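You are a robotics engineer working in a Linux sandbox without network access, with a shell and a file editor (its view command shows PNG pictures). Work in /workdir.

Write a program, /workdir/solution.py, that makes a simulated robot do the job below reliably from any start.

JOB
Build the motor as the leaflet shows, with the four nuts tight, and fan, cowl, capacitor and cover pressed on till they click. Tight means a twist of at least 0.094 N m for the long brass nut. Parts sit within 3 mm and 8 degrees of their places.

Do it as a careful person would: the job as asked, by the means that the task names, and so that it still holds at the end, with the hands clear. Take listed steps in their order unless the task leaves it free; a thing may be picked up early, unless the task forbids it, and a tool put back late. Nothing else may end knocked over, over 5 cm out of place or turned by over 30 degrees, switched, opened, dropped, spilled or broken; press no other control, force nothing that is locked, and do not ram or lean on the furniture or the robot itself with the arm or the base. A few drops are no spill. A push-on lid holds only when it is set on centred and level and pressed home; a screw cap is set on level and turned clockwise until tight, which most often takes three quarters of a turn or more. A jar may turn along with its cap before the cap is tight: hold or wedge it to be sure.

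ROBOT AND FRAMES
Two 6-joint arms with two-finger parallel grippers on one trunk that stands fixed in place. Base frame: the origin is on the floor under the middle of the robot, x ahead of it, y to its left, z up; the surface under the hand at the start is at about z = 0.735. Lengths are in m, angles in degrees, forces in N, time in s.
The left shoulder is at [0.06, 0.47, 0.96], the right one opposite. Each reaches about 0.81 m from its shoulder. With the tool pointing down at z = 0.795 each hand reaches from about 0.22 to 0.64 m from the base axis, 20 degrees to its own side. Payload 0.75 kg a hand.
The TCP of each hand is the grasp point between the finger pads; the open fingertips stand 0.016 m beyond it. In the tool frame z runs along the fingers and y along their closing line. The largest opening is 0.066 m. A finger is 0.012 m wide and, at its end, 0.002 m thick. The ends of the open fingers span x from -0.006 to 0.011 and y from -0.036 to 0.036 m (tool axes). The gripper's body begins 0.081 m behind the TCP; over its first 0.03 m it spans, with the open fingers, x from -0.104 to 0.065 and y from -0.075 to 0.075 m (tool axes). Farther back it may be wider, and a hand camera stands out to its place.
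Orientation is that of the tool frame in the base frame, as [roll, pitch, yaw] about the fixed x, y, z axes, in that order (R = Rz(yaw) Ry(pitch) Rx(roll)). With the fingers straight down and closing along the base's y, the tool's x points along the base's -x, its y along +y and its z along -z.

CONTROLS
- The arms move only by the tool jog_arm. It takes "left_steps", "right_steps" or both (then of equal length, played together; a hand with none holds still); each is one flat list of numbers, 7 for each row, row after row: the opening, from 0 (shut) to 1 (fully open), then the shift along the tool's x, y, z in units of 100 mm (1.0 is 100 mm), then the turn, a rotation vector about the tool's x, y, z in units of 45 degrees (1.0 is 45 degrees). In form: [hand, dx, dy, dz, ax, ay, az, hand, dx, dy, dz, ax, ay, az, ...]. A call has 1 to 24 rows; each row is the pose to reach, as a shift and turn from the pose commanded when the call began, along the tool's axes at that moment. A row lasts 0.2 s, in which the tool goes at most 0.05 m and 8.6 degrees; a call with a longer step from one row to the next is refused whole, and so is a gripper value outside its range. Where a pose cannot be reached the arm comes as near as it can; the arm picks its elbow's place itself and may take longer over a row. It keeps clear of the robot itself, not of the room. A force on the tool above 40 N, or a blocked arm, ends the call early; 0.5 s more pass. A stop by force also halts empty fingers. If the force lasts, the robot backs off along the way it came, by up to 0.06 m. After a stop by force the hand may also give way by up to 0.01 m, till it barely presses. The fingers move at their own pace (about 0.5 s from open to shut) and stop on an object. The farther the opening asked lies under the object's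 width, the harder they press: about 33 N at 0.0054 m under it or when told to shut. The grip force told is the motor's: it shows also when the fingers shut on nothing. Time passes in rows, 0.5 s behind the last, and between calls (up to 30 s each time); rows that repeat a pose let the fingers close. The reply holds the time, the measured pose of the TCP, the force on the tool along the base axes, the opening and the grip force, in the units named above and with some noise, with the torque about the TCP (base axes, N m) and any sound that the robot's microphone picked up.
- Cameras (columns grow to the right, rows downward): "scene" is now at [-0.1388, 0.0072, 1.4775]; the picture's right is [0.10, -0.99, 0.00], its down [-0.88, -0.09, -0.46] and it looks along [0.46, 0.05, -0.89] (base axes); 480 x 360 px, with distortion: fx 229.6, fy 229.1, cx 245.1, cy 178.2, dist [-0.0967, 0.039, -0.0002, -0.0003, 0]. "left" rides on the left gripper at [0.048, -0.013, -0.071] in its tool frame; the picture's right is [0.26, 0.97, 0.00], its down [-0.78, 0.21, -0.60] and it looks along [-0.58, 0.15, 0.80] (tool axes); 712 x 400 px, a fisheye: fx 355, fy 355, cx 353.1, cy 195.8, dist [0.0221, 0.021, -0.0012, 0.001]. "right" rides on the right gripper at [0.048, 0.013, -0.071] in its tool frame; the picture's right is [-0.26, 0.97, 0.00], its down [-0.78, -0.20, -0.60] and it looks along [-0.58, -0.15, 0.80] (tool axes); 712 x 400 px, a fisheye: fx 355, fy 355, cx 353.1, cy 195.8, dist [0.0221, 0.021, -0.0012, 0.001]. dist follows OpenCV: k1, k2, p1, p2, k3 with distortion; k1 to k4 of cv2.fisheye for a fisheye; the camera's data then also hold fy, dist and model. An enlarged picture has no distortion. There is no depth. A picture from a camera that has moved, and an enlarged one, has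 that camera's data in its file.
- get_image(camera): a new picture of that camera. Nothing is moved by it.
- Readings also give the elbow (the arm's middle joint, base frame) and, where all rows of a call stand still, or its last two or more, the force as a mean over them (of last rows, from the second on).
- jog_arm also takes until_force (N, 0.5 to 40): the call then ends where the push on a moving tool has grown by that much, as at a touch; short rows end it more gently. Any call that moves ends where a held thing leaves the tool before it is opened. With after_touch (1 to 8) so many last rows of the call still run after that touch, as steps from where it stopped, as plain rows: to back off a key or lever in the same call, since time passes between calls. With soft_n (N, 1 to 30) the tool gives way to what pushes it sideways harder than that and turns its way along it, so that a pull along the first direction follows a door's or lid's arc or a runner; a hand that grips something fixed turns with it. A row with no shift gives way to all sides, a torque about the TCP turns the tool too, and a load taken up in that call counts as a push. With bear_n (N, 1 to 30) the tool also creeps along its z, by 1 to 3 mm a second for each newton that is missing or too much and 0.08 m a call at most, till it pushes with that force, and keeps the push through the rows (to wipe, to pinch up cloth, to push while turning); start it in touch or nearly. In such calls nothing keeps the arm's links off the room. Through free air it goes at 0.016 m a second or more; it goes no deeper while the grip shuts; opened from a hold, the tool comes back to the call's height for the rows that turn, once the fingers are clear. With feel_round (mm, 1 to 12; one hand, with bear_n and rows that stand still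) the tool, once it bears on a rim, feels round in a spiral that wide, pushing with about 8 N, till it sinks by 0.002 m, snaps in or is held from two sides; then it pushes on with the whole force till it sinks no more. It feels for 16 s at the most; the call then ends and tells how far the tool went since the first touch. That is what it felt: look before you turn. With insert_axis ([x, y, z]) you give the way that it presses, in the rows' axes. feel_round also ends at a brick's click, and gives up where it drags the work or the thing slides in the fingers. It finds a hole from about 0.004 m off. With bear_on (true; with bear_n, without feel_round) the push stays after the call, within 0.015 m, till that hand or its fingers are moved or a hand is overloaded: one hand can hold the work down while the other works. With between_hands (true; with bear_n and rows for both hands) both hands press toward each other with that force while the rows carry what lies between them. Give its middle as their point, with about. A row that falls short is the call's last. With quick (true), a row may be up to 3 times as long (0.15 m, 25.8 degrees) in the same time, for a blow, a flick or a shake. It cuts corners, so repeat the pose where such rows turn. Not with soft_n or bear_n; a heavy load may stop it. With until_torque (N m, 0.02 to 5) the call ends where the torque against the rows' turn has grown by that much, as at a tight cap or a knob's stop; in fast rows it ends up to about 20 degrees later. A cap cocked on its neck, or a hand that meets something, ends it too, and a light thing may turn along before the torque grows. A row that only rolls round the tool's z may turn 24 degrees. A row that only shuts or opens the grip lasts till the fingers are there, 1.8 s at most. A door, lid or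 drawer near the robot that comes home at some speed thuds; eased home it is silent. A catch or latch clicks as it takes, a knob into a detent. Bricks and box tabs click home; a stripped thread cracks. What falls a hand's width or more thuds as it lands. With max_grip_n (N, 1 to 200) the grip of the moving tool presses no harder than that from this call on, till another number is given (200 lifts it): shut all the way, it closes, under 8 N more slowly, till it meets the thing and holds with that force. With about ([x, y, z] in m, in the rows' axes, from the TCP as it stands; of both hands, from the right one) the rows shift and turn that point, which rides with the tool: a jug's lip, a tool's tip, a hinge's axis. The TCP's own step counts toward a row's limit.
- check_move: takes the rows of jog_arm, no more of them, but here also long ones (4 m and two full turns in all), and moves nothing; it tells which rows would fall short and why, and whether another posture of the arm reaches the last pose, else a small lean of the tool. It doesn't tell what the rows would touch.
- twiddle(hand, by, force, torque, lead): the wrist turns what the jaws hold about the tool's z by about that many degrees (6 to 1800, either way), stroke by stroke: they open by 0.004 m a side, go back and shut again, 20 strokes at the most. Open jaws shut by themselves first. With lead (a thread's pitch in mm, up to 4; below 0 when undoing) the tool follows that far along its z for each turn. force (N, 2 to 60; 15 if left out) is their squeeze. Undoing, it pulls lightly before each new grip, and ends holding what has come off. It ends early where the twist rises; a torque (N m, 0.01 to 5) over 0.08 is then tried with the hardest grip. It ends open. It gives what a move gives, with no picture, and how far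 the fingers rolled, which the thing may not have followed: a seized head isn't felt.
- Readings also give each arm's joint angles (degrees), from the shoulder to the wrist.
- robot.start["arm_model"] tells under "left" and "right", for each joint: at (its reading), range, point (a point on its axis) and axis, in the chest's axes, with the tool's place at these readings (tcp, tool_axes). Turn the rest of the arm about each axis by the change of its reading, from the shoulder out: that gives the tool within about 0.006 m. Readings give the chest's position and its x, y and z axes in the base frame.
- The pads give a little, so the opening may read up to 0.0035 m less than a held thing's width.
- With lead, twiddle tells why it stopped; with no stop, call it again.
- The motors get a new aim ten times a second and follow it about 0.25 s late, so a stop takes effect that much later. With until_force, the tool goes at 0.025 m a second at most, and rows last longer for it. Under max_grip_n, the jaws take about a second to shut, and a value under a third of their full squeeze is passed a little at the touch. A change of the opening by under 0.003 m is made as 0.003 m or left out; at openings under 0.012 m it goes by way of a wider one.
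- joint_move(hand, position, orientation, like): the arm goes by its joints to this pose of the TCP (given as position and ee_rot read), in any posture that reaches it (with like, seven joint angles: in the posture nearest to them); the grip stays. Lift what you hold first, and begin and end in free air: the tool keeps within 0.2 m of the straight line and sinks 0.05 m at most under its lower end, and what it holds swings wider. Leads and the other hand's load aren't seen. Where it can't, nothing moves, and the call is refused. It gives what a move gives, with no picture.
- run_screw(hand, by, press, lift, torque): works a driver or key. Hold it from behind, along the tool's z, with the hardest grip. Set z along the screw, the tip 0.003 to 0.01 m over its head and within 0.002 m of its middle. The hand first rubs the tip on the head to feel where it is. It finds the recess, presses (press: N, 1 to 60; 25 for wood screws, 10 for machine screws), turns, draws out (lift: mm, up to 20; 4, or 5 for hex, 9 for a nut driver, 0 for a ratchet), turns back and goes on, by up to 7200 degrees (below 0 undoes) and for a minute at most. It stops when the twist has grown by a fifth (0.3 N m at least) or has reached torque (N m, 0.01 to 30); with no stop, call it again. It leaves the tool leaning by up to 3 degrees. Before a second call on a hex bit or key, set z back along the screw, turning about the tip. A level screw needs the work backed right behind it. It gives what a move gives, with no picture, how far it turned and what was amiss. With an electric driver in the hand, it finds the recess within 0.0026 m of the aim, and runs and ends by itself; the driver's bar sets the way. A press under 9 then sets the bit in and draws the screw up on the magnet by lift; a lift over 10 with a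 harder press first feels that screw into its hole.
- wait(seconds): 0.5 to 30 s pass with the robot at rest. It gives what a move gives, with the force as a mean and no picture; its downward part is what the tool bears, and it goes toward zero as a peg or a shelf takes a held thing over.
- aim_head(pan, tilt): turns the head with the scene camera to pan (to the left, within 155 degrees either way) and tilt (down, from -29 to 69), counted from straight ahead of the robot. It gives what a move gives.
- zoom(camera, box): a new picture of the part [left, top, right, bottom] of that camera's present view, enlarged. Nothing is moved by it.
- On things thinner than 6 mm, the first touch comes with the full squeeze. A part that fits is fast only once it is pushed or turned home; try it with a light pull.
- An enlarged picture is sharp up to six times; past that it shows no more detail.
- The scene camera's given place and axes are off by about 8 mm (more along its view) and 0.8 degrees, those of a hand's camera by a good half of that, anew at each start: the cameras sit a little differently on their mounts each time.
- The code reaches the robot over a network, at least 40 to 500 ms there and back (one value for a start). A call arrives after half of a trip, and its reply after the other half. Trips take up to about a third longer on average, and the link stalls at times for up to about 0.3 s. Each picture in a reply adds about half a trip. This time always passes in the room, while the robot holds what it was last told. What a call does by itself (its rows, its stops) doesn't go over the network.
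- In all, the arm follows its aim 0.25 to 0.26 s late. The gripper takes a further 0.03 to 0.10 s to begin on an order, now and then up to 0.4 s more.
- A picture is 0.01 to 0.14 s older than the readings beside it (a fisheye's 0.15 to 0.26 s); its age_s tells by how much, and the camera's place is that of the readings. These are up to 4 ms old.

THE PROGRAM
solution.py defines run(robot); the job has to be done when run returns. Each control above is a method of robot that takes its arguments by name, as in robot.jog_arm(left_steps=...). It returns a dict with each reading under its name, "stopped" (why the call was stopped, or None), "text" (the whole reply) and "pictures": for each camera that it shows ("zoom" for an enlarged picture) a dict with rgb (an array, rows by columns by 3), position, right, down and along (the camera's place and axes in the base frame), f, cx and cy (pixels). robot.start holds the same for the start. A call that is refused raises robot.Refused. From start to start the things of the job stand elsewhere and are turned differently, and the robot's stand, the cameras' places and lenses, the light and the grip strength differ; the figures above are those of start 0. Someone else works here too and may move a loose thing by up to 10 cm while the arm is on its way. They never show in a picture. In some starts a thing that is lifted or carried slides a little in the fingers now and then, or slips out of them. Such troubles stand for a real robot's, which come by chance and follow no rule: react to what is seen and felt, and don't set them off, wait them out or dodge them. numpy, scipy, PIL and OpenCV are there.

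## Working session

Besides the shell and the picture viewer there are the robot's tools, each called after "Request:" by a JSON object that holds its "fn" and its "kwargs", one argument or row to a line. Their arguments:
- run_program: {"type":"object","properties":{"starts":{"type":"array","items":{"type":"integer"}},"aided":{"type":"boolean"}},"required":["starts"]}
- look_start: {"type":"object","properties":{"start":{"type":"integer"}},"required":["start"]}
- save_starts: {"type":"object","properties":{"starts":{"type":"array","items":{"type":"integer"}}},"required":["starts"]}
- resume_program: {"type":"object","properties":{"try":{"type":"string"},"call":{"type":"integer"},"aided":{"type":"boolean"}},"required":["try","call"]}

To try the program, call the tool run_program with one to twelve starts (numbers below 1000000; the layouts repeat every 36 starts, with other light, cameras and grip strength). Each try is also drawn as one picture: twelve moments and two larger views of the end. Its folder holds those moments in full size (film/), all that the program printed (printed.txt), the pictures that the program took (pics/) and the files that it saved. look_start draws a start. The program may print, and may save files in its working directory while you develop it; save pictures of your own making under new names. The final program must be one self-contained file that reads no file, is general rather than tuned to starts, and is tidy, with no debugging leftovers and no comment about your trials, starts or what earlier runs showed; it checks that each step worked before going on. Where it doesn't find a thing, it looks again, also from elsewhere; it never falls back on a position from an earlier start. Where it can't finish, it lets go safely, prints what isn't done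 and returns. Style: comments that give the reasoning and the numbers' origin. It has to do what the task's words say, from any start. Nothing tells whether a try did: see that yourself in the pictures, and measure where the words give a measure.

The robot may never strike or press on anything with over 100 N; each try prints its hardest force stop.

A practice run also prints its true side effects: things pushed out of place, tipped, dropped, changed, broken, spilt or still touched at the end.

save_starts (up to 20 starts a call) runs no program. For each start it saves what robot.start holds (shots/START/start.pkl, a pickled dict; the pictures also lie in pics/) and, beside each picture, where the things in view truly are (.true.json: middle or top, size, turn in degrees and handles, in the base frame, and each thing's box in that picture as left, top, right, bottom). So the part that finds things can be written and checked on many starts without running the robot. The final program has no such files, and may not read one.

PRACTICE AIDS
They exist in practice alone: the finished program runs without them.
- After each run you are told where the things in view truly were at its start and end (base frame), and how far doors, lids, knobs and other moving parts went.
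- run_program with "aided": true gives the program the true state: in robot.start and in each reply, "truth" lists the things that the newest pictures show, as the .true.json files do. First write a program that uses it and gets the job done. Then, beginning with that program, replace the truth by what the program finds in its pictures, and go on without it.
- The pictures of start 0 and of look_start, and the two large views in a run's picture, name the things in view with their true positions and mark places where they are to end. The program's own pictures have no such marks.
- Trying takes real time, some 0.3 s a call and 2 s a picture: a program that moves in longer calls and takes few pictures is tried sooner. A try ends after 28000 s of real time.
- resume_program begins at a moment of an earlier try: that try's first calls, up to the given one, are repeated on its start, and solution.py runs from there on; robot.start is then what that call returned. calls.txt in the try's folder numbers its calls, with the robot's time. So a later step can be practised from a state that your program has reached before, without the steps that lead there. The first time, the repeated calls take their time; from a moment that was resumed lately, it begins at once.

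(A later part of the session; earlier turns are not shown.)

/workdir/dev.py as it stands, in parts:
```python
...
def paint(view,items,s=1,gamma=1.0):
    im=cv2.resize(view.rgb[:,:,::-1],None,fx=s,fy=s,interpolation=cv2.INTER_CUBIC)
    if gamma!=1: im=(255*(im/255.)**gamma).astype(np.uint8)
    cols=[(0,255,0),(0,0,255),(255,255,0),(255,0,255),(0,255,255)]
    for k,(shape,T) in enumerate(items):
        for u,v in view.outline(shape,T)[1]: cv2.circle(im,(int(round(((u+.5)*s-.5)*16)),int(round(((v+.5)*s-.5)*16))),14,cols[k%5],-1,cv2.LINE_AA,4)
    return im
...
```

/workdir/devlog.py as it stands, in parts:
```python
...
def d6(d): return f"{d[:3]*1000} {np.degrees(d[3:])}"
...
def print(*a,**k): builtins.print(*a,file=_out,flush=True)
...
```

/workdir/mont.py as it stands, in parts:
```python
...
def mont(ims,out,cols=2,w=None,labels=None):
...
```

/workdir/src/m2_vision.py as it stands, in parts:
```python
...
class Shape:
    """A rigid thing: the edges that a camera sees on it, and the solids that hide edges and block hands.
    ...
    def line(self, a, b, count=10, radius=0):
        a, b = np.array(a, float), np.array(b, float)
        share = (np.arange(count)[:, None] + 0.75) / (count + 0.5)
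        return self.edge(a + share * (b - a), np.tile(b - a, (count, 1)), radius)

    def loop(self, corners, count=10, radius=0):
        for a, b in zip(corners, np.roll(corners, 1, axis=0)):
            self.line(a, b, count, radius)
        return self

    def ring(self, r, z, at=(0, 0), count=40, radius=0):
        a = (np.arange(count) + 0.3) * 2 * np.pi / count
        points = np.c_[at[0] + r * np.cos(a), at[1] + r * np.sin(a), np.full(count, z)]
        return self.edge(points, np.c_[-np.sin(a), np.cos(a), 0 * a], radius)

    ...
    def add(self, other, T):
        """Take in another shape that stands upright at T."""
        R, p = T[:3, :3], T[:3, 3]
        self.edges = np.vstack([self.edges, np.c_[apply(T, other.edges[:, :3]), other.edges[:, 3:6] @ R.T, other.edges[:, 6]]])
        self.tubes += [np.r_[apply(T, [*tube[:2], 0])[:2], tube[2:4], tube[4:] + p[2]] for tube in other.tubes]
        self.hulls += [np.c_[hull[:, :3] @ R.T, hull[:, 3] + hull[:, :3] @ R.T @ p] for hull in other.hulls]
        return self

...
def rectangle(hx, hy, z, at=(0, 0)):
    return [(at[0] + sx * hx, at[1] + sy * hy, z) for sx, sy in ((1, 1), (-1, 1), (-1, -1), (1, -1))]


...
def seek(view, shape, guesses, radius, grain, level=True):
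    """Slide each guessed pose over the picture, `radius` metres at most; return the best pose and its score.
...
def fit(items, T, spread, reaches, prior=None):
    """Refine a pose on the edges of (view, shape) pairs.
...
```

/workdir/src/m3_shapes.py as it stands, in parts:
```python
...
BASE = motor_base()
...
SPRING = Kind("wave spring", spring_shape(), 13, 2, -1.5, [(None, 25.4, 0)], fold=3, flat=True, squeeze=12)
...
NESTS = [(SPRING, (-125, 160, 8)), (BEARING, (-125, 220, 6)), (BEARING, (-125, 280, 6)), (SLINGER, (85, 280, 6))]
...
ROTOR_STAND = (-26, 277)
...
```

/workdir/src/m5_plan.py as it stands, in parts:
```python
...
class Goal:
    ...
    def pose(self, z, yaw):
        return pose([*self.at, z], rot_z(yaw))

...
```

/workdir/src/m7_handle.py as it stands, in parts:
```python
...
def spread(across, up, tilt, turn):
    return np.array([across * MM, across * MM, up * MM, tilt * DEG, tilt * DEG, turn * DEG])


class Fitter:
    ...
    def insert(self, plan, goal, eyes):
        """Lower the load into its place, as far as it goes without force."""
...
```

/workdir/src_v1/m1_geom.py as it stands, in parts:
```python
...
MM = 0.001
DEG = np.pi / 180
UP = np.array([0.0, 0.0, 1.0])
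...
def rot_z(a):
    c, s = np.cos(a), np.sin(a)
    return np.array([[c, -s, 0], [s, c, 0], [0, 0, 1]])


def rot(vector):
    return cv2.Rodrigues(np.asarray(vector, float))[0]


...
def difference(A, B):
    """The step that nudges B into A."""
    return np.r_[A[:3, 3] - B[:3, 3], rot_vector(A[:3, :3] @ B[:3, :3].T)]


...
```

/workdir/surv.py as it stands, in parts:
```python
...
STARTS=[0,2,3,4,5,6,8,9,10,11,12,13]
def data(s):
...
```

```bash
cd /workdir && cat src/m7_handle.py exp4.py exp9.py exp10.py setup0.py build.py devlog.py surv.py
```

```text
# ---------------------------------------------------------------- handling parts

FINE = np.array([2, 1.5, 1, 0.7, 0.5, 0.4]) * MM  # how far edges are sought, round by round


def spread(across, up, tilt, turn):
    return np.array([across * MM, across * MM, up * MM, tilt * DEG, tilt * DEG, turn * DEG])


class Fitter:
    """Both arms at the bench."""

    def __init__(self, link, arms, bench):
        self.link, self.arms, self.bench = link, arms, bench

    def other(self, arm):
        return self.arms[1] if arm is self.arms[0] else self.arms[0]

    def move(self, arm, q):
        points, but = hand_points(arm.width), []
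        if arm.load:
            points, but = np.vstack([points, apply(arm.held, arm.load.kind.hull)]), [arm.load]
        vias = route(self.bench, arm, q, points, but)
        for via in vias:
            arm.swing(via, hold=2 * (via is vias[-1]))

    def park(self, arm):
        if np.abs(arm.q - rest_joints(arm.side)).max() > 5 * DEG:
            self.move(arm, rest_joints(arm.side))
        if not arm.load and arm.opening < 1:
            arm.set_jaws(arm.JAWS)

    def view(self, arm, part, margin=12 * MM):
        """An enlarged picture of a part, with all that may hide it."""
        view = arm.look(part.middle, 2 * (np.hypot(part.kind.radius, part.kind.height / 2) + margin))
        other = self.other(arm)
        view.blockers += self.bench.solids([part]) + [(finger_solids(other.width), other.tool)]
        self.link.robot.note("view", camera=view.camera, tool=view.tool, width=arm.width, kind=part.kind.name, T=part.pose)  # DEV
        return view

    def align(self, view, part):
        """Correct a view's camera by what it shows of the motor."""
        blockers = view.blockers
        motor = [BASE] + [p.kind.shape for p in self.bench.parts if p.fitted]
        view.blockers = [b for b in blockers if not any(b[0] is shape for shape in motor)] + [(part.kind.shape, part.pose)]
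        X, agree = fit([(view, self.bench.motor())], np.eye(4), spread(0.6, 0.6, 0.12, 0.12), FINE[1:])
        view.blockers = blockers
        print("    align %.2f" % agree, (apply(X, part.middle) - part.middle) / MM)  # DEV
        if agree > 0.5:
            view.camera = inverse(X) @ view.camera

    def measure(self, part, views, doubt, guesses=None):
        """Refine a part's pose on views; returns the share of its edges that are seen where they should be."""
        before, doubt = part.pose, np.r_[doubt[:5], doubt[5] if part.kind.fold else 1e-4]
        items = [(view, part.kind.shape) for view in views]
        part.pose, agree = max((fit(items, T, doubt, FINE) for T in guesses or [before]), key=lambda found: found[1])
        print("   measure %.2f" % agree, d6(difference(part.pose, before)), "at", part.pose[:3, 3] / MM, "tilt %.1f" % (tilt_of(part.pose) / DEG))  # DEV
        self.link.robot.note("measure", cameras=[v.camera for v in views], kind=part.kind.name, T=part.pose, agree=agree)  # DEV
        return agree

    def locate(self, arm, part):
        view = self.view(arm, part, 25 * MM)
        turns = np.linspace(-0.5, 0.5, 12, endpoint=False) * 2 * np.pi / part.kind.fold if part.kind.fold else [0]
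        part.pose, score = seek(view, part.kind.shape, [part.pose @ pose(R=rot_z(a)) for a in turns], 12 * MM, 0.6 * MM)
        return self.measure(part, [view], spread(3, 0.3, 0.3, 10))

    def take(self, part, plan):
        arm, grasp = plan.arm, plan.grasp
        self.park(self.other(arm))
        arm.set_jaws(arm.JAWS)
        self.move(arm, arm.geometry.joints(backed(part.pose @ grasp.tool, LOOK_FROM)))
        if self.locate(arm, part) < 0.45:
            raise Trouble(f"the {part.kind.name} is not where it was")
        T = part.pose @ grasp.tool
        arm.set_jaws(grasp.wide)
        arm.close_in(T, grasp.pad, -T[:3, 2], 1.1 * MM, depth_counts=1)
        print("   at grasp", d6(difference(inverse(T) @ arm.tool, np.eye(4))))  # DEV
        arm.set_jaws(0, max_grip_n=part.kind.squeeze)
        print("   width %.1f force %.1f" % (arm.width / MM, arm.reading("finger_force")))  # DEV
        if abs(arm.width - grasp.width) > 4 * MM:
            raise Trouble(f"the fingers missed the {part.kind.name}")
        held = inverse(arm.tool) @ part.pose
        arm.load, arm.held = part, shifted(held, [0, -apply(held, [0, 0, part.kind.grip])[1], 0])
        arm.glide(shifted(arm.tool, (40 if part.kind is ROTOR else 20) * MM * UP), 6 * MM)

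    def watch(self, arm, part):
        """Bring the free hand's camera to where it sees a part from another side; returns the arms that see it."""
        other = self.other(arm)
        q = viewpoint(self.bench, other, part, [(finger_solids(arm.width), arm.tool)], arm_points(arm), (arm.tool @ arm.eye)[:3, 3])
        if q is not None:
            self.move(other, q)
        return [arm] if q is None else [arm, other]

    def views_at_motor(self, part, eyes):
        views = [self.view(eye, part, max(12 * MM, 32 * MM - part.kind.radius)) for eye in eyes]
        for view in views:
            self.align(view, part)
        return views

    def sight_load(self, arm, eyes):
        """Measure how the load sits in the fingers."""
        part = arm.load
        part.pose = arm.tool @ arm.held
        views = self.views_at_motor(part, eyes)
        slid = [seek(view, part.kind.shape, [part.pose], 7 * MM, 0.6 * MM, level=False)[0] for view in views]
        agree = self.measure(part, views, spread(1.5, 1.5, 2, 2), [part.pose] + slid)
        arm.held = inverse(arm.tool) @ part.pose
        return agree

    def bring(self, plan, goal):
        """Carry the load to above its place; returns the arms that have it in view."""
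        arm, part = plan.arm, plan.arm.load
        self.move(arm, arm.geometry.joints(goal.pose(goal.clear, plan.yaw) @ inverse(arm.held)))
        if goal.clear > goal.entry + 30 * MM:
            arm.glide(goal.pose(goal.entry + 28 * MM, plan.yaw) @ inverse(arm.held), 8 * MM)
        part.pose = arm.tool @ arm.held
        return self.watch(arm, part)

    def sink(self, arm, T, floor):
        """Go straight down from T, where a fine approach has ended, till the load's foot is at height `floor` or it
        is held up; returns how high above `floor` it ends."""
        foot = arm.held[:3, 3]
        top = now = apply(arm.tool, foot)[2]
        gone, free = 0.0, arm.borne
        while now - floor > 0.6 * MM:
            # The arm gives about 1 mm for 1.7 N, so 6 mm at a time cannot build up much force unnoticed.
            step = np.clip(now - floor + 0.5 * MM, 2 * MM, 6 * MM)
            arm.run_along(T, -UP, np.linspace(gone, gone + step, 4) / MM)
            gone, before, now = gone + step, now, apply(arm.tool, foot)[2]
            print("    sink", apply(arm.tool, foot) / MM, "short %.1f" % ((gone - top + now) / MM), arm.reading("contact_force"))  # DEV
            free = min(free, arm.borne)
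            if before - now > 0.6 * step:
                top = now + gone
            elif gone - (top - now) > (3 if arm.borne > free + 4 else 6.5) * MM:
                break
        return now - floor

    def insert(self, plan, goal, eyes):
        """Lower the load into its place, as far as it goes without force."""
        arm = plan.arm
        self.sight_load(arm, eyes)
        for attempt in range(5):
            T = goal.pose(goal.entry + 2.5 * MM, plan.yaw) @ inverse(arm.held)
            arm.close_in(T, arm.held[:3, 3])
            self.sight_load(arm, eyes)
            if np.linalg.norm(arm.load.pose[:2, 3] - goal.at) > (0.9 + 0.15 * attempt) * MM:
                continue
            left = self.sink(arm, T, goal.release)
            if left < 2 * MM or getattr(goal, "explore", False):
                return
            arm.glide(goal.pose(goal.entry + 28 * MM, plan.yaw) @ inverse(arm.held), 6 * MM)
            self.sight_load(arm, eyes)
        raise Trouble(f"the {goal.kind.name} does not go in")

    def press(self, arm, point, most):
        """Press down harder and harder, up to `most` newtons or a click; returns whether it clicked."""
        force = 6.0
        for _ in range(9):
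            arm.bear(point, force)
            print("    press %.0f" % force, apply(arm.tool, point) / MM, arm.reading("contact_force"))  # DEV
            if "click" in self.link.readings["text"] or arm.borne > most - 2:
                break
            force += np.clip(most - arm.borne, 2, 6)
        clicked = "click" in self.link.readings["text"]
        arm.bear(point, 0)
        return clicked

    def let_go(self, arm, grasp, rise):
        arm.load = None
        arm.set_jaws(grasp.loose)
        self.link.call("wait", seconds=0.5)
        arm.glide(shifted(arm.tool, rise * UP), 6 * MM, hold=1)

    def above_home(self, part, goal, eyes):
        """How far a part that has been let go stands above its place, in metres; None if it is not seen there."""
        yaw = yaw_of(part.pose)
        part.pose = goal.pose(goal.home, yaw)
        heights = np.arange(goal.home, max(goal.entry, goal.release) + 2 * MM, 2.5 * MM)[:8]
        agree = self.measure(part, self.views_at_motor(part, eyes), spread(0.6, 2, 3, 3), [goal.pose(z, yaw) for z in heights])
        return part.pose[2, 3] - goal.home + part.kind.radius * max(0, tilt_of(part.pose) - 2 * DEG) if agree > 0.45 else None

    def tamp(self, plan, goal, part, most):
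        """Press on a part's top with the fingertips."""
        arm, grasp = plan.arm, plan.grasp
        corner = FINGERTIP + [6.5 * MM * min(1, grasp.lean / (8 * DEG)), 0, 0]
        R = rot_z(plan.yaw) @ grasp.tool[:3, :3]
        T = pose([*goal.at, part.pose[2, 3] + part.kind.height + 3 * MM] - R @ corner, R)
        arm.set_jaws(goal.tamp * MM)
        arm.close_in(T, corner, within=0.9 * MM)
        arm.run_along(T, -UP, (0, 2, 4, 5))
        clicked = self.press(arm, corner, most)
        arm.glide(shifted(arm.tool, 22 * MM * UP), 6 * MM, hold=1)
        arm.set_jaws(grasp.loose)
        return clicked

    def stroke(self, plan, goal, z, fresh):
        """Turn the nut whose foot is at height z by one flat, after a new grip unless the grip is `fresh`."""
        arm, grasp = plan.arm, plan.grasp
        path = arm.postures([goal.pose(z, plan.yaw - turn) @ grasp.tool for turn in np.linspace(0, goal.sweep, 9)])
        aims, openings = [], []
        if not fresh:
            back = arm.aims_for(path[-2::-1], path[-1])
            aims = [arm.aim] + back + back[-1:] * 2
            openings = [(grasp.width + 8 * MM) / arm.JAWS] * (len(aims) - 1) + [0]
        forth = arm.aims_for(path[1:], path[0])
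        stopped = arm.send(aims + forth, openings + [0] * len(forth))
        lag = difference(forward(arm.side, path[-1]), forward(arm.side, arm.q))
        print("    stroke t %.0f w %.1f f %.0f" % (self.link.readings["time_s"], arm.width / MM, arm.reading("finger_force")), d6(lag), "roll %.2f" % ((path[-1] - arm.q)[5] / DEG), arm.reading("contact_force"), arm.reading("ft_torque"), stopped or "")  # DEV
KN={'wave spring':SPRING,'small ball bearing':BEARING,'small stator':STATOR,'small rotor':ROTOR,'top end shield':SHIELD,'tie rod washer':WASHER,'slinger ring':SLINGER,'long brass nut':NUT,'cooling fan':FAN,'fan cowl':COWL,'white capacitor':CAPACITOR}
def from_truth(b,truth,M):
    for x in truth:
        if x['name'] in KN:
            k=KN[x['name']]; T=pose(np.array(x['centre'])-M-k.middle,rot_z(x['yaw']*DEG))
            if any(kk is k for kk,p in NESTS) or np.linalg.norm(T[:2,3])<.05: continue
            c=sorted([q for q in b.parts if q.kind is k and not q.fitted],key=lambda q:np.linalg.norm(q.pose[:2,3]-T[:2,3]))
            if c and (k is not NUT or np.linalg.norm(c[0].pose[:2,3]-T[:2,3])<.01 or len([q for q in b.parts if q.kind is k])==4): c[0].pose=T
            else: b.parts.append(Part(k,T))
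def begin(robot):
    if STATE:
        f=thaw(STATE,robot); (f[0] if isinstance(f,tuple) else f).link.readings=robot.start; return f
    link,A,M=setup(robot); b=Bench(pose(-M))
    for k,p in NESTS: b.parts.append(Part(k,pose(np.array(p)*MM,rot_z(55*DEG))))
    from_truth(b,robot.start['truth'],M)
    if abs(M[0]-.392)<.01:
        for k,p,y in ((COWL,(50.8,-160.8,0),0),(CAPACITOR,(-80.9,-102.3,0),0),(COVER,(-70,-183.1,0),114)):
            if not any(q.kind is k for q in b.parts): b.parts.append(Part(k,pose(np.array(p)*MM,rot_z(y*DEG))))
    f=Fitter(link,list(A.values()),b); f.step=0; f.M=M; checkpoint(robot,'cal',f); return f
RODS=[p[:2] for p in rectangle(28,28,0)]
STEPS=[Goal(SPRING,(0,0),147,53,55,42),Goal(BEARING,(0,0),147,51.2,48,43.5,tamp=15),Goal(STATOR,(0,0),147,46.75,41.65,41.65),Goal(ROTOR,(0,0),147,59,17,17),
       Goal(BEARING,(0,0),172,144,103.2,103.2,tamp=15),Goal(SHIELD,(0,0),165,135,103.6,103.6,4,tamp=30)]
STEPS+=[Goal(WASHER,r,160,131.9,126.5,119.65) for r in RODS]+[Goal(NUT,r,160,131.9,127.6,121.65,sweep=60*DEG) for r in RODS]
STEPS+=[Goal(SLINGER,(0,0),172,143.5,127.7,127.7,tamp=12.5),Goal(FAN,(0,0),172,143.5,133,133,tamp=4,clicks=True),Goal(COWL,(0,0),172,147,119.65,119.65,tamp=20,clicks=True),
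        Goal(CAPACITOR,CUP,58,27.85,8,8,tamp=8,clicks=True),Goal(COVER,BOX,64,34,27.6,27.6,2,tamp=20,clicks=True)]
UNTIL=10
def one(f,robot):
    goal=STEPS[f.step]; kind=goal.kind
    plans=[(best_plan(f.bench,f.arms,p,goal),p) for p in f.bench.parts if p.kind is kind and not p.fitted]
    if not any(x[0] for x in plans): raise Trouble('no plan for '+kind.name)
    plan,part=min([x for x in plans if x[0]],key=lambda x:x[0].cost); arm=plan.arm; T=goal.pose(0,plan.yaw)@plan.grasp.tool
    say(f.step,kind.name,arm.side,'lean %.0f heading %.0f cost %.1f t %.0f'%(plan.grasp.lean/DEG,np.degrees(np.arctan2(-T[0,1],T[1,1])),plan.cost,f.link.readings['time_s']))
    f.take(part,plan); eyes=f.bring(plan,goal); goal.explore=goal.clicks or kind is NUT
    if goal.explore: checkpoint(robot,f'over{f.step}',(f,plan,eyes))
    f.insert(plan,goal,eyes)
    if kind is NUT:
        z=apply(arm.tool,arm.held[:3,3])[2]; tight=0
        for k in range(NSTROKES):
            f.stroke(plan,goal,max(z-.5*MM,goal.home),k==0)
            if k%10==0:
                part.pose=goal.pose(z,plan.yaw); f.measure(part,f.views_at_motor(part,eyes),spread(.4,2,1,5),[goal.pose(z-d*MM,plan.yaw) for d in (0,2,4)]); z=part.pose[2,3]
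            if arm.width>13*MM and k>3: tight+=1
            if tight>=(5 if getattr(f,'extra',0) else 2): break
    elif goal.clicks: print('   clicked',f.press(arm,plan.grasp.pad,28))
    elif goal.release==goal.home: f.press(arm,plan.grasp.pad,6)
    part.pose=arm.tool@arm.held
    f.let_go(arm,plan.grasp,max(22*MM,goal.entry+14*MM-goal.release if kind is not COWL else 0))
    gap=f.above_home(part,goal,eyes)
    if goal.tamp and (gap is None or gap>1.2*MM):
        print('   tamp',f.tamp(plan,goal,part,28 if goal.clicks else 10)); gap=f.above_home(part,goal,eyes)
    say('  => gap',None if gap is None else round(gap/MM,1))
    part.pose=goal.pose(goal.home,plan.yaw); part.fitted=True
    z=apply(arm.tool,FINGERTIP)[2]
    if z<.14 and goal.at@goal.at<.002: arm.glide(shifted(arm.tool,(.15-z)*UP),8*MM)
NSTROKES=48
def main(robot):
    f=begin(robot)
    while f.step<UNTIL:
        try: one(f,robot)
        except Trouble as t:
            say('TROUBLE',t)
            if 'not where' not in str(t) or getattr(f,'lost',0)>2: raise
            f.lost=getattr(f,'lost',0)+1
            for a in f.arms: f.park(a)
            f.link.call('aim_head',pan=4,tilt=52); from_truth(f.bench,f.link.call('get_image',camera='scene')['truth'],f.M); continue
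        f.step+=1; checkpoint(robot,f'done{f.step}',f)
def main(robot):
    f=begin(robot); M=f.M; key=int(abs(robot.start['truth'][-1]['centre'][1])*1e4) if not STATE else 0
    if not hasattr(f,'order'):
        rod=key%4; f.extra=key%3==0
        f.order=([17,18] if abs(M[0]-.392)<.01 else [])+[0,1,2,3,4,5,6+rod,10+rod,14,15,16,17]
        if abs(M[0]-.392)<.01: f.order.pop()
        say('order',f.order,'extra',f.extra)
    def rescan():
        for a in f.arms: f.park(a)
        f.link.call('aim_head',pan=4,tilt=52); from_truth(f.bench,f.link.call('get_image',camera='scene')['truth'],f.M)
    while f.order:
        f.step=f.order[0]; kind=STEPS[f.step].kind
        if not any(p.kind is kind and not p.fitted for p in f.bench.parts): rescan()
        if not any(p.kind is kind and not p.fitted for p in f.bench.parts): say('no',kind.name); f.order.pop(0); continue
        try: one(f,robot)
        except Trouble as t:
            say('TROUBLE',t)
            if 'not where' in str(t) and getattr(f,'lost',0)<3:
                f.lost=getattr(f,'lost',0)+1; rescan(); continue
            if f.step<6: raise
            for a in f.arms:
                if a.load: a.load=None; a.set_jaws(a.JAWS); f.link.call('wait',seconds=.5); a.glide(shifted(a.tool,40*MM*UP),6*MM)
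        f.order.pop(0); checkpoint(robot,f'done{f.step+1}',f)
def main(robot):
    link=Link(robot); M=np.array(robot.start['truth'][0]['centre'])+[0.125,-0.16,-0.009]
    stand=pose(-M); A={s:Arm(link,s,stand) for s in SHOULDER}; robot.note('M',M=M)
    for s,arm in A.items():
        q=rest_joints(s); T=forward(s,q)
        link.call('joint_move',hand=s,position=[float(x) for x in T[:3,3]],orientation=[float(x) for x in Rotation.from_matrix(T[:3,:3]).as_euler('xyz',degrees=True)]); arm.aim=q
    link.call('aim_head',pan=0,tilt=52); link.call('wait',seconds=.5)
    lens=View(link.picture('scene')); robot.note('whole')
    def zoom(at,half):
        mid=np.clip(lens.project(at)[0],half,[480-half,360-half]); link.picture('scene',[*(mid-half),*(mid+half)])
    zoom([.47,0,.76],62); robot.note('base')
    for x in (-.10,.11):
        for y in (-.36,-.12,.12,.36): zoom(M+[x,y,.01],40); robot.note('scene')
    for s,arm in A.items():
        arm.find_fingers(); calibrate(arm); arm.swing(rest_joints(s))
    b=Bench(stand); b.parts.append(Part(Kind('all',Shape().ring(5,5).prism(rectangle(200,500,0),0,130),600,130,0,[]),np.eye(4))); f=Fitter(link,list(A.values()),b)
    AREA=Kind('area',Shape().ring(30,0).ring(60,0).ring(90,0),140,0,0,[])
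    for s,arm in A.items():
        sg=1 if s=='left' else -1
        for x,y in ((-100,330),(80,330),(80,110),(-100,110)):
            p=Part(AREA,pose(np.array([x,sg*y,0])*MM)); b0=Bench(stand); q=viewpoint(b0,arm,p)
            if q is None: print('none',s,x,y); continue
            if apply(arm.geometry.tool(q),FINGERTIP)[2]<.16: q=drawn_in(arm,shifted(arm.geometry.tool(q),(.16-apply(arm.geometry.tool(q),FINGERTIP)[2])*UP))
            arm.swing(q,hold=2); v=arm.look(p.middle,.34); robot.note('hand',camera=v.camera,tool=v.tool,width=arm.width)
        arm.swing(rest_joints(s))
    link.picture('scene')
def setup(robot):
    link=Link(robot); M=np.array(robot.start['truth'][0]['centre'])+[0.125,-0.16,-0.009]
    stand=pose(-M); A={s:Arm(link,s,stand) for s in SHOULDER}
    for s,arm in A.items():
        q=rest_joints(s); T=forward(s,q)
        link.call('joint_move',hand=s,position=[float(x) for x in T[:3,3]],orientation=[float(x) for x in Rotation.from_matrix(T[:3,:3]).as_euler('xyz',degrees=True)]); arm.aim=q
        print(s,'fingers',round(arm.find_fingers(),2),d6(difference(arm.eye,arm.given_eye)))
    for s,arm in A.items():
        calibrate(arm); arm.swing(rest_joints(s)); g=arm.geometry
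        print(s,'rms',d6(np.sqrt(np.mean([difference(g.tool(a),b)**2 for a,b in g.fixes],0))))
    return link,A,M

"""python3 build.py [exp.py ...] [RUN:checkpoint]: concatenates src modules (+ dev logging, an experiment, a saved state) into solution.py"""
import glob,sys,pickle,re
t='\n\n\n'.join(open(f).read().strip('\n') for f in sorted(glob.glob('/workdir/src/m[0-9]_*.py')))+'\n'
if len(sys.argv)>1:
    t+='\n\n'+open('/workdir/devlog.py').read()+'\nSTATE=None\n'
    for f in sys.argv[1:]:
        if ':' in f:
            run,name=f.split(':'); d=glob.glob(f'/workdir/runs/{run}*')[-1]; log,notes=pickle.load(open(d+'/log.pkl','rb'))
            i,_,k=[n for n in notes if n[1]=='checkpoint' and n[2]['name']==name][-1]
            L=[l for l in open(d+'/calls.txt') if re.match(r'\s*\d',l)]; off=len(L)-(len(log)-1)
            print(d.split('/')[-1],'log index',i,'time',log[i][2]['time_s'],'->',L[i+off-1][:100].strip())
            t+=f"\nSTATE={k['state']!r}\n"
        elif '=' in f: t+='\n'+f+'\n'
        else: t+='\n\n'+open(f).read()
open('/workdir/solution.py','w').write(t); compile(t,'s','exec'); print(len(t.split('\n')),'lines')
import pickle, time, traceback, os, base64, zlib
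np.set_printoptions(precision=2, suppress=True, linewidth=200)
def d6(d): return f"{d[:3]*1000} {np.degrees(d[3:])}"
class Log:
    def __init__(s, robot): s.r=robot; s.log=[('start',{},robot.start)]; s.start=robot.start; s.Refused=robot.Refused; s.notes=[]; s.truth={}
    def __getattr__(s, n):
        def f(**k):
            t0=time.time(); rep=getattr(s.r,n)(**k); keep=dict(rep); keep['real']=time.time()-t0
            if rep.get('pictures'): keep['pictures']={c:{a:b for a,b in p.items() if a!='rgb'} for c,p in rep['pictures'].items()}
            s.log.append((n,k,keep)); return rep
        return f
    def note(s, tag, **k): s.notes.append((len(s.log)-1,tag,k))
    def save(s): pickle.dump((s.log,s.notes),open('log.pkl','wb'))
def _globals_by_id(): return {id(v):k for k,v in globals().items() if isinstance(v,(Kind,Shape,Goal,type)) or callable(v)}
def freeze(obj):
    import io; names=_globals_by_id()
    class P(pickle.Pickler):
        def persistent_id(s,o):
            if isinstance(o,Log): return ('robot',)
            if isinstance(o,(Kind,Shape)) and id(o) in names: return ('g',names[id(o)])
            if isinstance(o,type) and o.__module__==Kind.__module__: return ('g',o.__name__)
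            if isinstance(o,np.ndarray) and o.ndim==3 and o.size>50000: return ('z',o.shape,str(o.dtype))
            if isinstance(o,dict) and 'truth' in o: return ('d',pickle.dumps({k:v for k,v in o.items() if k not in('truth','pictures')}))
        def reducer_override(s,o):
            if type(o).__module__==Kind.__module__ and not isinstance(o,type): return (object.__new__,(type(o),),o.__dict__)
            return NotImplemented
    b=io.BytesIO(); P(b,2).dump(obj); return base64.b64encode(zlib.compress(b.getvalue())).decode()
def thaw(text,robot):
    import io
    class U(pickle.Unpickler):
        def persistent_load(s,p): return robot if p[0]=='robot' else globals()[p[1]] if p[0]=='g' else np.zeros(p[1],p[2]) if p[0]=='z' else pickle.loads(p[1])
    return U(io.BytesIO(zlib.decompress(base64.b64decode(text)))).load()
def checkpoint(robot,name,obj):
    robot.wait(seconds=0.5); robot.note('checkpoint',name=name,state=freeze(obj)); robot.save()
def run(robot):
    t0=time.time(); c0=time.process_time(); robot=Log(robot)
    try: main(robot)
    except Exception: print(traceback.format_exc()); say(traceback.format_exc()[-300:])
    robot.save(); say('calls',len(robot.log),'real %.0f cpu %.0f'%(time.time()-t0,time.process_time()-c0))
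import builtins
_out=open('out.txt','w')
def print(*a,**k): builtins.print(*a,file=_out,flush=True)
def say(*a): print(*a); builtins.print(*a)
from dev import *
STARTS=[0,2,3,4,5,6,8,9,10,11,12,13]
def data(s):
    log,notes=load2(f'017_start{s}'); D={'scene':[],'hand':[]}
    for n in notes:
        if n[1]=='M': D['M']=n[2]['M']
        if n[1] in('whole','base','scene'):
            v=View(list(log[n[0]][2]['pictures'].values())[0])
            if n[1]=='scene': D['scene'].append(v)
            else: D[n[1]]=v
        if n[1]=='hand': D['hand'].append(noted_view(log,n))
    D['truth']=log[0][2]['truth']; D['log']=log
    return D
```

```bash
cd /workdir; cat dev.py; cat showv.py; cat pr.sh; cat ed.py; ls runs | tail -30; du -sh runs; df -h /workdir | tail -1
```

```text
import glob,pickle,json,sys,time
from mont import mont
for f in sorted(glob.glob('/workdir/src/m[0-9]_*.py')): exec(compile(open(f).read(),f,'exec'))
np.set_printoptions(precision=2,suppress=True,linewidth=200)
from scipy.optimize import least_squares
def load(d): return pickle.load(open(glob.glob(f'/workdir/runs/{d}/log.pkl')[0],'rb'))
def jr(side,rep):
    m=1 if side=='right' else -1
    return np.radians(np.array(rep[side+'_joint angles'])[[0,1,3,4,5,6]]*[m,1,1,m,1,m])
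def tr(side,rep): return pose(rep[side+'_position'],Rotation.from_euler('xyz',rep[side+'_ee_rot'],degrees=True).as_matrix())
def paint(view,items,s=1,gamma=1.0):
    im=cv2.resize(view.rgb[:,:,::-1],None,fx=s,fy=s,interpolation=cv2.INTER_CUBIC)
    if gamma!=1: im=(255*(im/255.)**gamma).astype(np.uint8)
    cols=[(0,255,0),(0,0,255),(255,255,0),(255,0,255),(0,255,255)]
    for k,(shape,T) in enumerate(items):
        for u,v in view.outline(shape,T)[1]: cv2.circle(im,(int(round(((u+.5)*s-.5)*16)),int(round(((v+.5)*s-.5)*16))),14,cols[k%5],-1,cv2.LINE_AA,4)
    return im
def d6(d): return f"{d[:3]*1000} {np.degrees(d[3:])}"
def bundle(items,make,D,reaches,spread,fixed=(),verbose=True):
    """items: list of dict(view,T,key,arg); poses shared by key; make(D,arg)->Shape. Joint fit of dims and poses."""
    keys=[k for k in D if k not in fixed]; D=dict(D); pk=sorted(set(i['key'] for i in items),key=str); T0={i['key']:i['T'] for i in items}; T=dict(T0)
    for reach in reaches:
        A=[];B=[];W=[];S=[]
        for it in items:
            v=it['view']; X=T[it['key']]; sh=make(D,it.get('arg')); eye=apply(inverse(X),v.camera[:3,3])
            P0,tg=sh.outline(eye); P=apply(X,P0); uv=v.project(P); ok=~sh.hides(P0,eye,0.1*MM)&v.contains(uv)&~v.blocked(P)
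            if ok.sum()<6: continue
            P=P[ok]; uv=uv[ok]; al=unit(v.project(P+1e-4*tg[ok]@X[:3,:3].T)-uv); n=np.c_[al[:,1],-al[:,0]]
            sc=v.pixels_per_metre(P.mean(0)); off,st=v.edges_near(uv,n,max(2,reach*sc))
            pull=np.column_stack([((v.project(P+d)-uv)*n).sum(1)/1e-4 for d in 1e-4*np.eye(3)])/sc
            J=np.zeros((len(P),len(keys)+6*len(pk))); j=len(keys)+6*pk.index(it['key']); J[:,j:j+6]=np.c_[pull,np.cross(P-X[:3,3],pull)]
            for j,k in enumerate(keys):
                J[:,j]=((apply(X,make({**D,k:D[k]+0.01},it.get('arg')).outline(eye)[0])[ok]-P)*pull).sum(1)/0.01/MM
            A.append(J);B.append(off/sc);W.append(np.clip((st-.1)/.4,0,1)*it.get('w',1));S.append(np.full(len(P),max(reach/3,.6/sc)))
        A,B,W,S=map(np.concatenate,(A,B,W,S)); x=np.zeros(A.shape[1])
        K=np.r_[np.full(len(keys),1/(3*MM)**2),np.tile(1/np.square(spread),len(pk))]; x0=np.r_[np.zeros(len(keys)),np.concatenate([difference(T[k],T0[k]) for k in pk])]
        for _ in range(5):
            w=W/(1+((B-A@x)/S)**2)**2/(0.4*MM)**2; H=A.T*w@A+np.diag(K); x=np.linalg.solve(H,A.T@(w*B)-K*x0)
        for j,k in enumerate(keys): D[k]+=x[j]/MM
        for j,k in enumerate(pk): T[k]=nudged(T[k],x[len(keys)+6*j:][:6])
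    sd=np.sqrt(np.diag(np.linalg.inv(H)))/MM
    if verbose: print('med res mm',np.median(np.abs(B-A@x)[W>.5])/MM,{k:f'{D[k]:.2f}~{sd[j]:.2f}' for j,k in enumerate(keys)})
    return D,T
class Pic(dict):
    def __missing__(s,k):
        if k=='rgb': return cv2.imread(s['file'])[:,:,::-1].copy()
        raise KeyError(k)
def load2(d):
    d=glob.glob(f'/workdir/runs/{d}')[-1]; log,notes=pickle.load(open(d+'/log.pkl','rb'))
    fs=[f for f in sorted(glob.glob(d+'/pics/*.png'),key=lambda f:int(f.split('/')[-1].split('_')[0]))]
    n=sum(len(r.get('pictures') or {}) for m,k,r in log[1:]); fs=fs[len(fs)-n:]; i=0
    for m,k,r in log[1:]:
        for c in (r.get('pictures') or {}): r['pictures'][c]=Pic(r['pictures'][c],file=fs[i]); i+=1
    return log,notes
def noted_view(log,note):
    i,tag,k=note; v=View(list(log[i][2]['pictures'].values())[0],k['camera']); v.tool=k.get('tool')
    if 'width' in k: v.blockers=[(finger_solids(k['width']),k['tool'])]
    return v
def state(run,name):
    import base64,zlib,io
    log,notes=load(run); k=[n for n in notes if n[1]=='checkpoint' and n[2]['name']==name][-1]
    class U(pickle.Unpickler):
        def persistent_load(s,p): return None if p[0]=='robot' else globals()[p[1]] if p[0]=='g' else np.zeros(p[1],p[2]) if p[0]=='z' else pickle.loads(p[1])
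    return U(io.BytesIO(zlib.decompress(base64.b64decode(k[2]['state'])))).load(),log,notes
"""python3 showv.py RUN cols width i0 i1 [step]: views noted between calls i0..i1 with the fitted model"""
from dev import *
KINDS={k.name:k for k in globals().values() if isinstance(k,Kind)}
log,notes=load2(sys.argv[1]); cols,w=int(sys.argv[2]),int(sys.argv[3]); ims=[];lab=[]; pend=[]; out={}
for n in notes:
    if n[1]=='view': pend.append(n); out[n[0]]=(n,n[2]['camera'],n[2]['T'],None)
    if n[1]=='measure':
        for v,c in zip(pend[-len(n[2]['cameras']):],n[2]['cameras']): out[v[0]]=(v,c,n[2]['T'],n[2]['agree'])
if len(sys.argv)==4: print([(i,v[0][2]['kind'][:4]) for i,v in out.items()]); sys.exit()
sel=[i for a in sys.argv[4:] for i in out if int(a.split('-')[0])<=i<=int(a.split('-')[-1])]
import os
for i in sel:
    n,c,T,ag=out[i]; v=noted_view(log,n); v.camera=c
    ims.append(paint(v,[] if os.environ.get('RAW') else [(KINDS[n[2]['kind']].shape,T),(fingers(n[2]['width']),n[2]['tool'])],gamma=.7)); lab.append(f"{i} {n[2]['kind'][:6]} {ag or 0:.2f}")
mont(ims,'tmp/m.png',cols,w,lab)
#!/bin/bash
# pr.sh RUN_START : printed text without noise
f=$(ls -d /workdir/runs/$1 | tail -1); if [ -f $f/out.txt ]; then cat $f/out.txt; else cat $f/printed.txt; fi | grep -v "joints allow\|it has an f\|align\|^cal \|fingers 0\|fingers 1" | cut -c1-${2:-150}
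def sub(f,a,b,n=1):
    t=open(f).read(); assert t.count(a)>=1,(f,a); open(f,'w').write(t.replace(a,b) if n==0 else t.replace(a,b,n))
def between(f,a,b,new):
    t=open(f).read(); i=t.index(a); j=t.index(b,i) if b else len(t); open(f,'w').write(t[:i]+new+t[j:])
M1,M2,M3,M4,M5,M6,M7=['/workdir/src/'+x for x in ('m1_geom.py','m2_vision.py','m3_shapes.py','m4_arm.py','m5_plan.py','m6_bench.py','m7_handle.py')]
012_start7
012_start9
013_start4
013_start7
014_start0
014_start1
014_start14
014_start7
015_start0
015_start1
015_start14
016_start0
016_start1
016_start10
016_start14
016_start16
016_start19
016_start7
017_start0
017_start10
017_start11
017_start12
017_start13
017_start2
017_start3
017_start4
017_start5
017_start6
017_start8
017_start9
1.5G	runs
/dev/vda        252G  3.6G   78G   5% /
```

```bash
cd /workdir && cat > tmp/v1.py <<'EOF'
import sys; sys.path.insert(0,'/workdir')
from surv import *
D=data(6)
ims=[D['whole'].rgb[:,:,::-1],D['base'].rgb[:,:,::-1]]+[v.rgb[:,:,::-1] for v in D['scene']]
mont(ims,'tmp/m.png',4,400)
for x in D['truth']: print(x['name'],np.round((np.array(x['centre'])-D['M'])*1000),x.get('yaw'))
print(D['M'])
EOF
python3 tmp/v1.py; cat mont.py
```

```text
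wave spring [-125.  160.    9.] -90.0
small ball bearing [-125.  220.   10.] -90.0
small ball bearing [-125.  280.   10.] -90.0
small stator [173.  12.  32.] 87.0
small rotor [138. 361.  63.] -176.0
top end shield [140. 180.  12.] -56.0
tie rod washer [-130. -150.    9.] -90.0
tie rod washer [-130. -198.    9.] -90.0
tie rod washer [-130. -246.    9.] -90.0
tie rod washer [-130. -294.    9.] -90.0
slinger ring [ 85. 280.   8.] -90.0
long brass nut [-157.  -26.    9.] 38.0
long brass nut [-198.  -64.   -6.] 132.0
long brass nut [ 144. -219.    9.] 172.0
cooling fan [  39. -262.    7.] -110.0
fan cowl [ -65. -362.   16.] -68.0
[0.49 0.   0.75]
import sys,cv2,numpy as np
def mont(ims,out,cols=2,w=None,labels=None):
    ims=[cv2.imread(i) if isinstance(i,str) else i for i in ims]
    if w: ims=[cv2.resize(i,(w,int(round(i.shape[0]*w/i.shape[1]))),interpolation=cv2.INTER_AREA if w<i.shape[1] else cv2.INTER_CUBIC) for i in ims]
    W=max(i.shape[1] for i in ims); rows=[]
    for r in range(0,len(ims),cols):
        grp=ims[r:r+cols]; H=max(i.shape[0] for i in grp); row=np.zeros((H,W*cols,3),np.uint8)
        for k,i in enumerate(grp):
            row[:i.shape[0],k*W:k*W+i.shape[1]]=i
            if labels: cv2.putText(row,str(labels[r+k]),(k*W+4,18),0,0.55,(0,255,255),2)
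        rows.append(row)
    cv2.imwrite(out,np.vstack(rows))
if __name__=='__main__':
    import glob
    d=sys.argv[1]; cols=int(sys.argv[2]); w=int(sys.argv[3])
    fs=[sorted(glob.glob(f'{d}/pics/{int(n):03d}_*.png'))[0] for n in sys.argv[4:]]
    mont(fs,'tmp/m.png',cols,w,sys.argv[4:])
```

View /workdir/tmp/m.png

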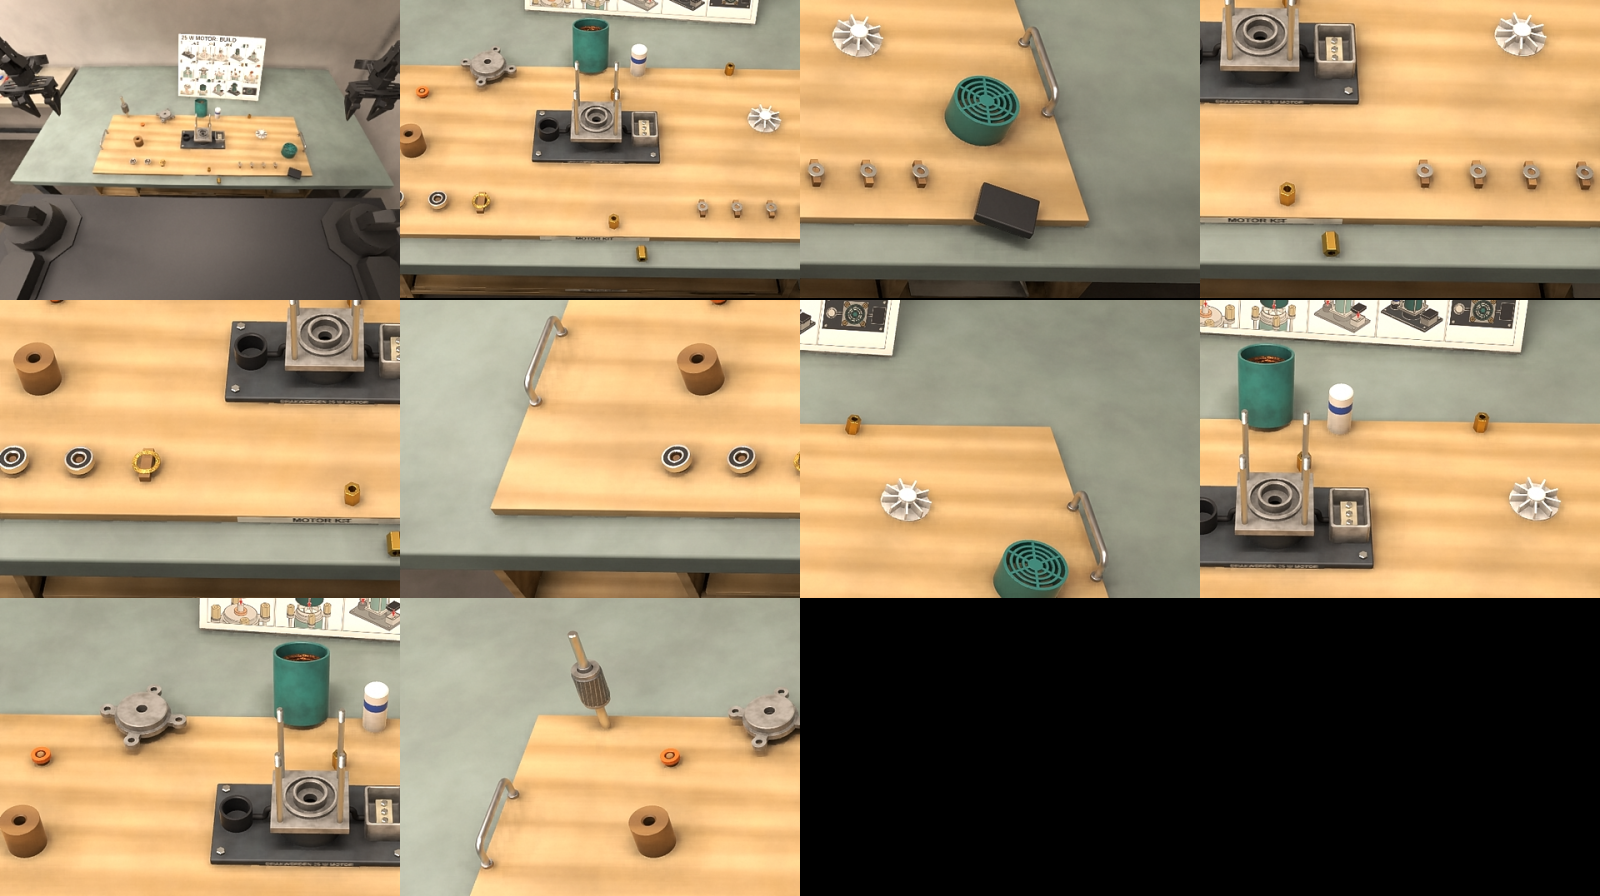

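```bash
cd /workdir && cp -r src src_v2 && cat > tmp/f0.py <<'EOF'
import sys; sys.path.insert(0,'/workdir')
from surv import *
TRAYS=Shape().loop(rectangle(165,440,0,(-10,0)),60).line((-175,-440,-12),(-175,440,-12),40)
KIT=Shape().add(BASE,np.eye(4)).add(TRAYS,np.eye(4))
for k,p in NESTS:
    if k is not SPRING: KIT.add(k.shape,pose(np.array(p)*MM))
out={}
for s in STARTS:
    D=data(s); v=D['base']; t=time.time()
    g=[pose([x,y,.747],rot_z(a*DEG)) for x in (.40,.54) for y in (-.12,0,.12) for a in (-4,0,4)]
    T,sc=seek(v,BASE,g,.1,2*MM)
    T,ag=fit([(v,BASE)],T,spread(10,3,.5,3),np.array([4,3,2,1.5,1])*MM)
    T0=T
    T,ag2=fit([(w,KIT) for w in D['scene']],T,spread(20,20,1.5,2),np.array([12,8,6,4,3,2,1.5,1,.8])*MM)
    eye=v.camera[:3,3]; lev=rot(np.cross(T[:3,2],UP)); M=eye+lev@(T[:3,3]-eye)
    print(s,'%.2f %.2f %.2f'%(sc,ag,ag2),(T0[:3,3]-D['M'])/MM,d6(difference(T,pose(D['M']))),(M-D['M'])/MM,'%.1fs'%(time.time()-t))
    out[s]=T
pickle.dump(out,open('tmp/sceneT.pkl','wb'))
ims=[paint(w,[(KIT,T),(Shape().ring(19,34.6,ROTOR_STAND),T)]) for w in D['scene']]
mont(ims,'tmp/m.png',4,480)
EOF
python3 tmp/f0.py
```

```text
0 0.60 0.85 0.81 [ 4.22 12.53 -1.91] [ 4.7  12.63 -3.56] [0.09 0.11 0.42] [ 6.08 11.42 -2.69] 2.1s
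2 0.50 0.82 0.83 [-3.12  0.02 10.6 ] [-4.42 -0.21 11.7 ] [-0.11 -0.42  0.59] [-9.76  1.21  7.36] 2.6s
3 0.57 0.79 0.83 [-12.09  -5.36   6.11] [-11.47  -5.14   4.81] [-0.68  0.08  0.52] [-10.48   3.61   6.73] 2.1s
4 0.55 0.80 0.85 [ 2.39 -4.46 -4.42] [ 3.16 -4.48 -5.81] [ 0.25  0.39 -0.52] [ 8.26 -7.82 -1.19] 1.2s
5 0.56 0.79 0.78 [-0.21  7.82 18.05] [-3.97  7.45 21.91] [0.   0.11 0.4 ] [-2.61  7.43 23.16] 2.4s
6 0.60 0.79 0.83 [10.57  7.24 -0.62] [11.34  7.32 -1.96] [ 0.49 -0.23 -0.44] [ 8.26  0.88 -4.58] 1.2s
8 0.51 0.85 0.86 [  0.09 -16.69  -7.78] [  0.32 -17.1   -8.68] [-1.13  0.59  0.07] [ 8.01 -2.29 -3.02] 2.0s
9 0.57 0.80 0.83 [-10.67 -11.2    0.81] [-10.51 -11.63   0.2 ] [-0.79  0.54 -0.41] [-3.52 -1.41  5.64] 1.2s
10 0.55 0.79 0.87 [  0.14   6.41 -14.4 ] [  2.03   6.64 -17.37] [0.47 0.62 0.35] [ 10.24   0.39 -11.06] 1.2s
11 0.58 0.82 0.88 [-6.98 -3.84  9.67] [-6.91 -3.73  8.8 ] [-0.11  0.13 -0.14] [-5.24 -2.28 10.17] 2.4s
12 0.53 0.76 0.77 [3.02 4.35 1.2 ] [1.22 4.02 3.45] [ 0.33 -0.03 -0.24] [ 0.84 -0.26  3.41] 2.3s
13 0.50 0.77 0.81 [-2.55 10.35  9.77] [-4.57 10.12 12.18] [ 0.63 -0.02  0.3 ] [-4.85  2.04 12.43] 2.3s
```

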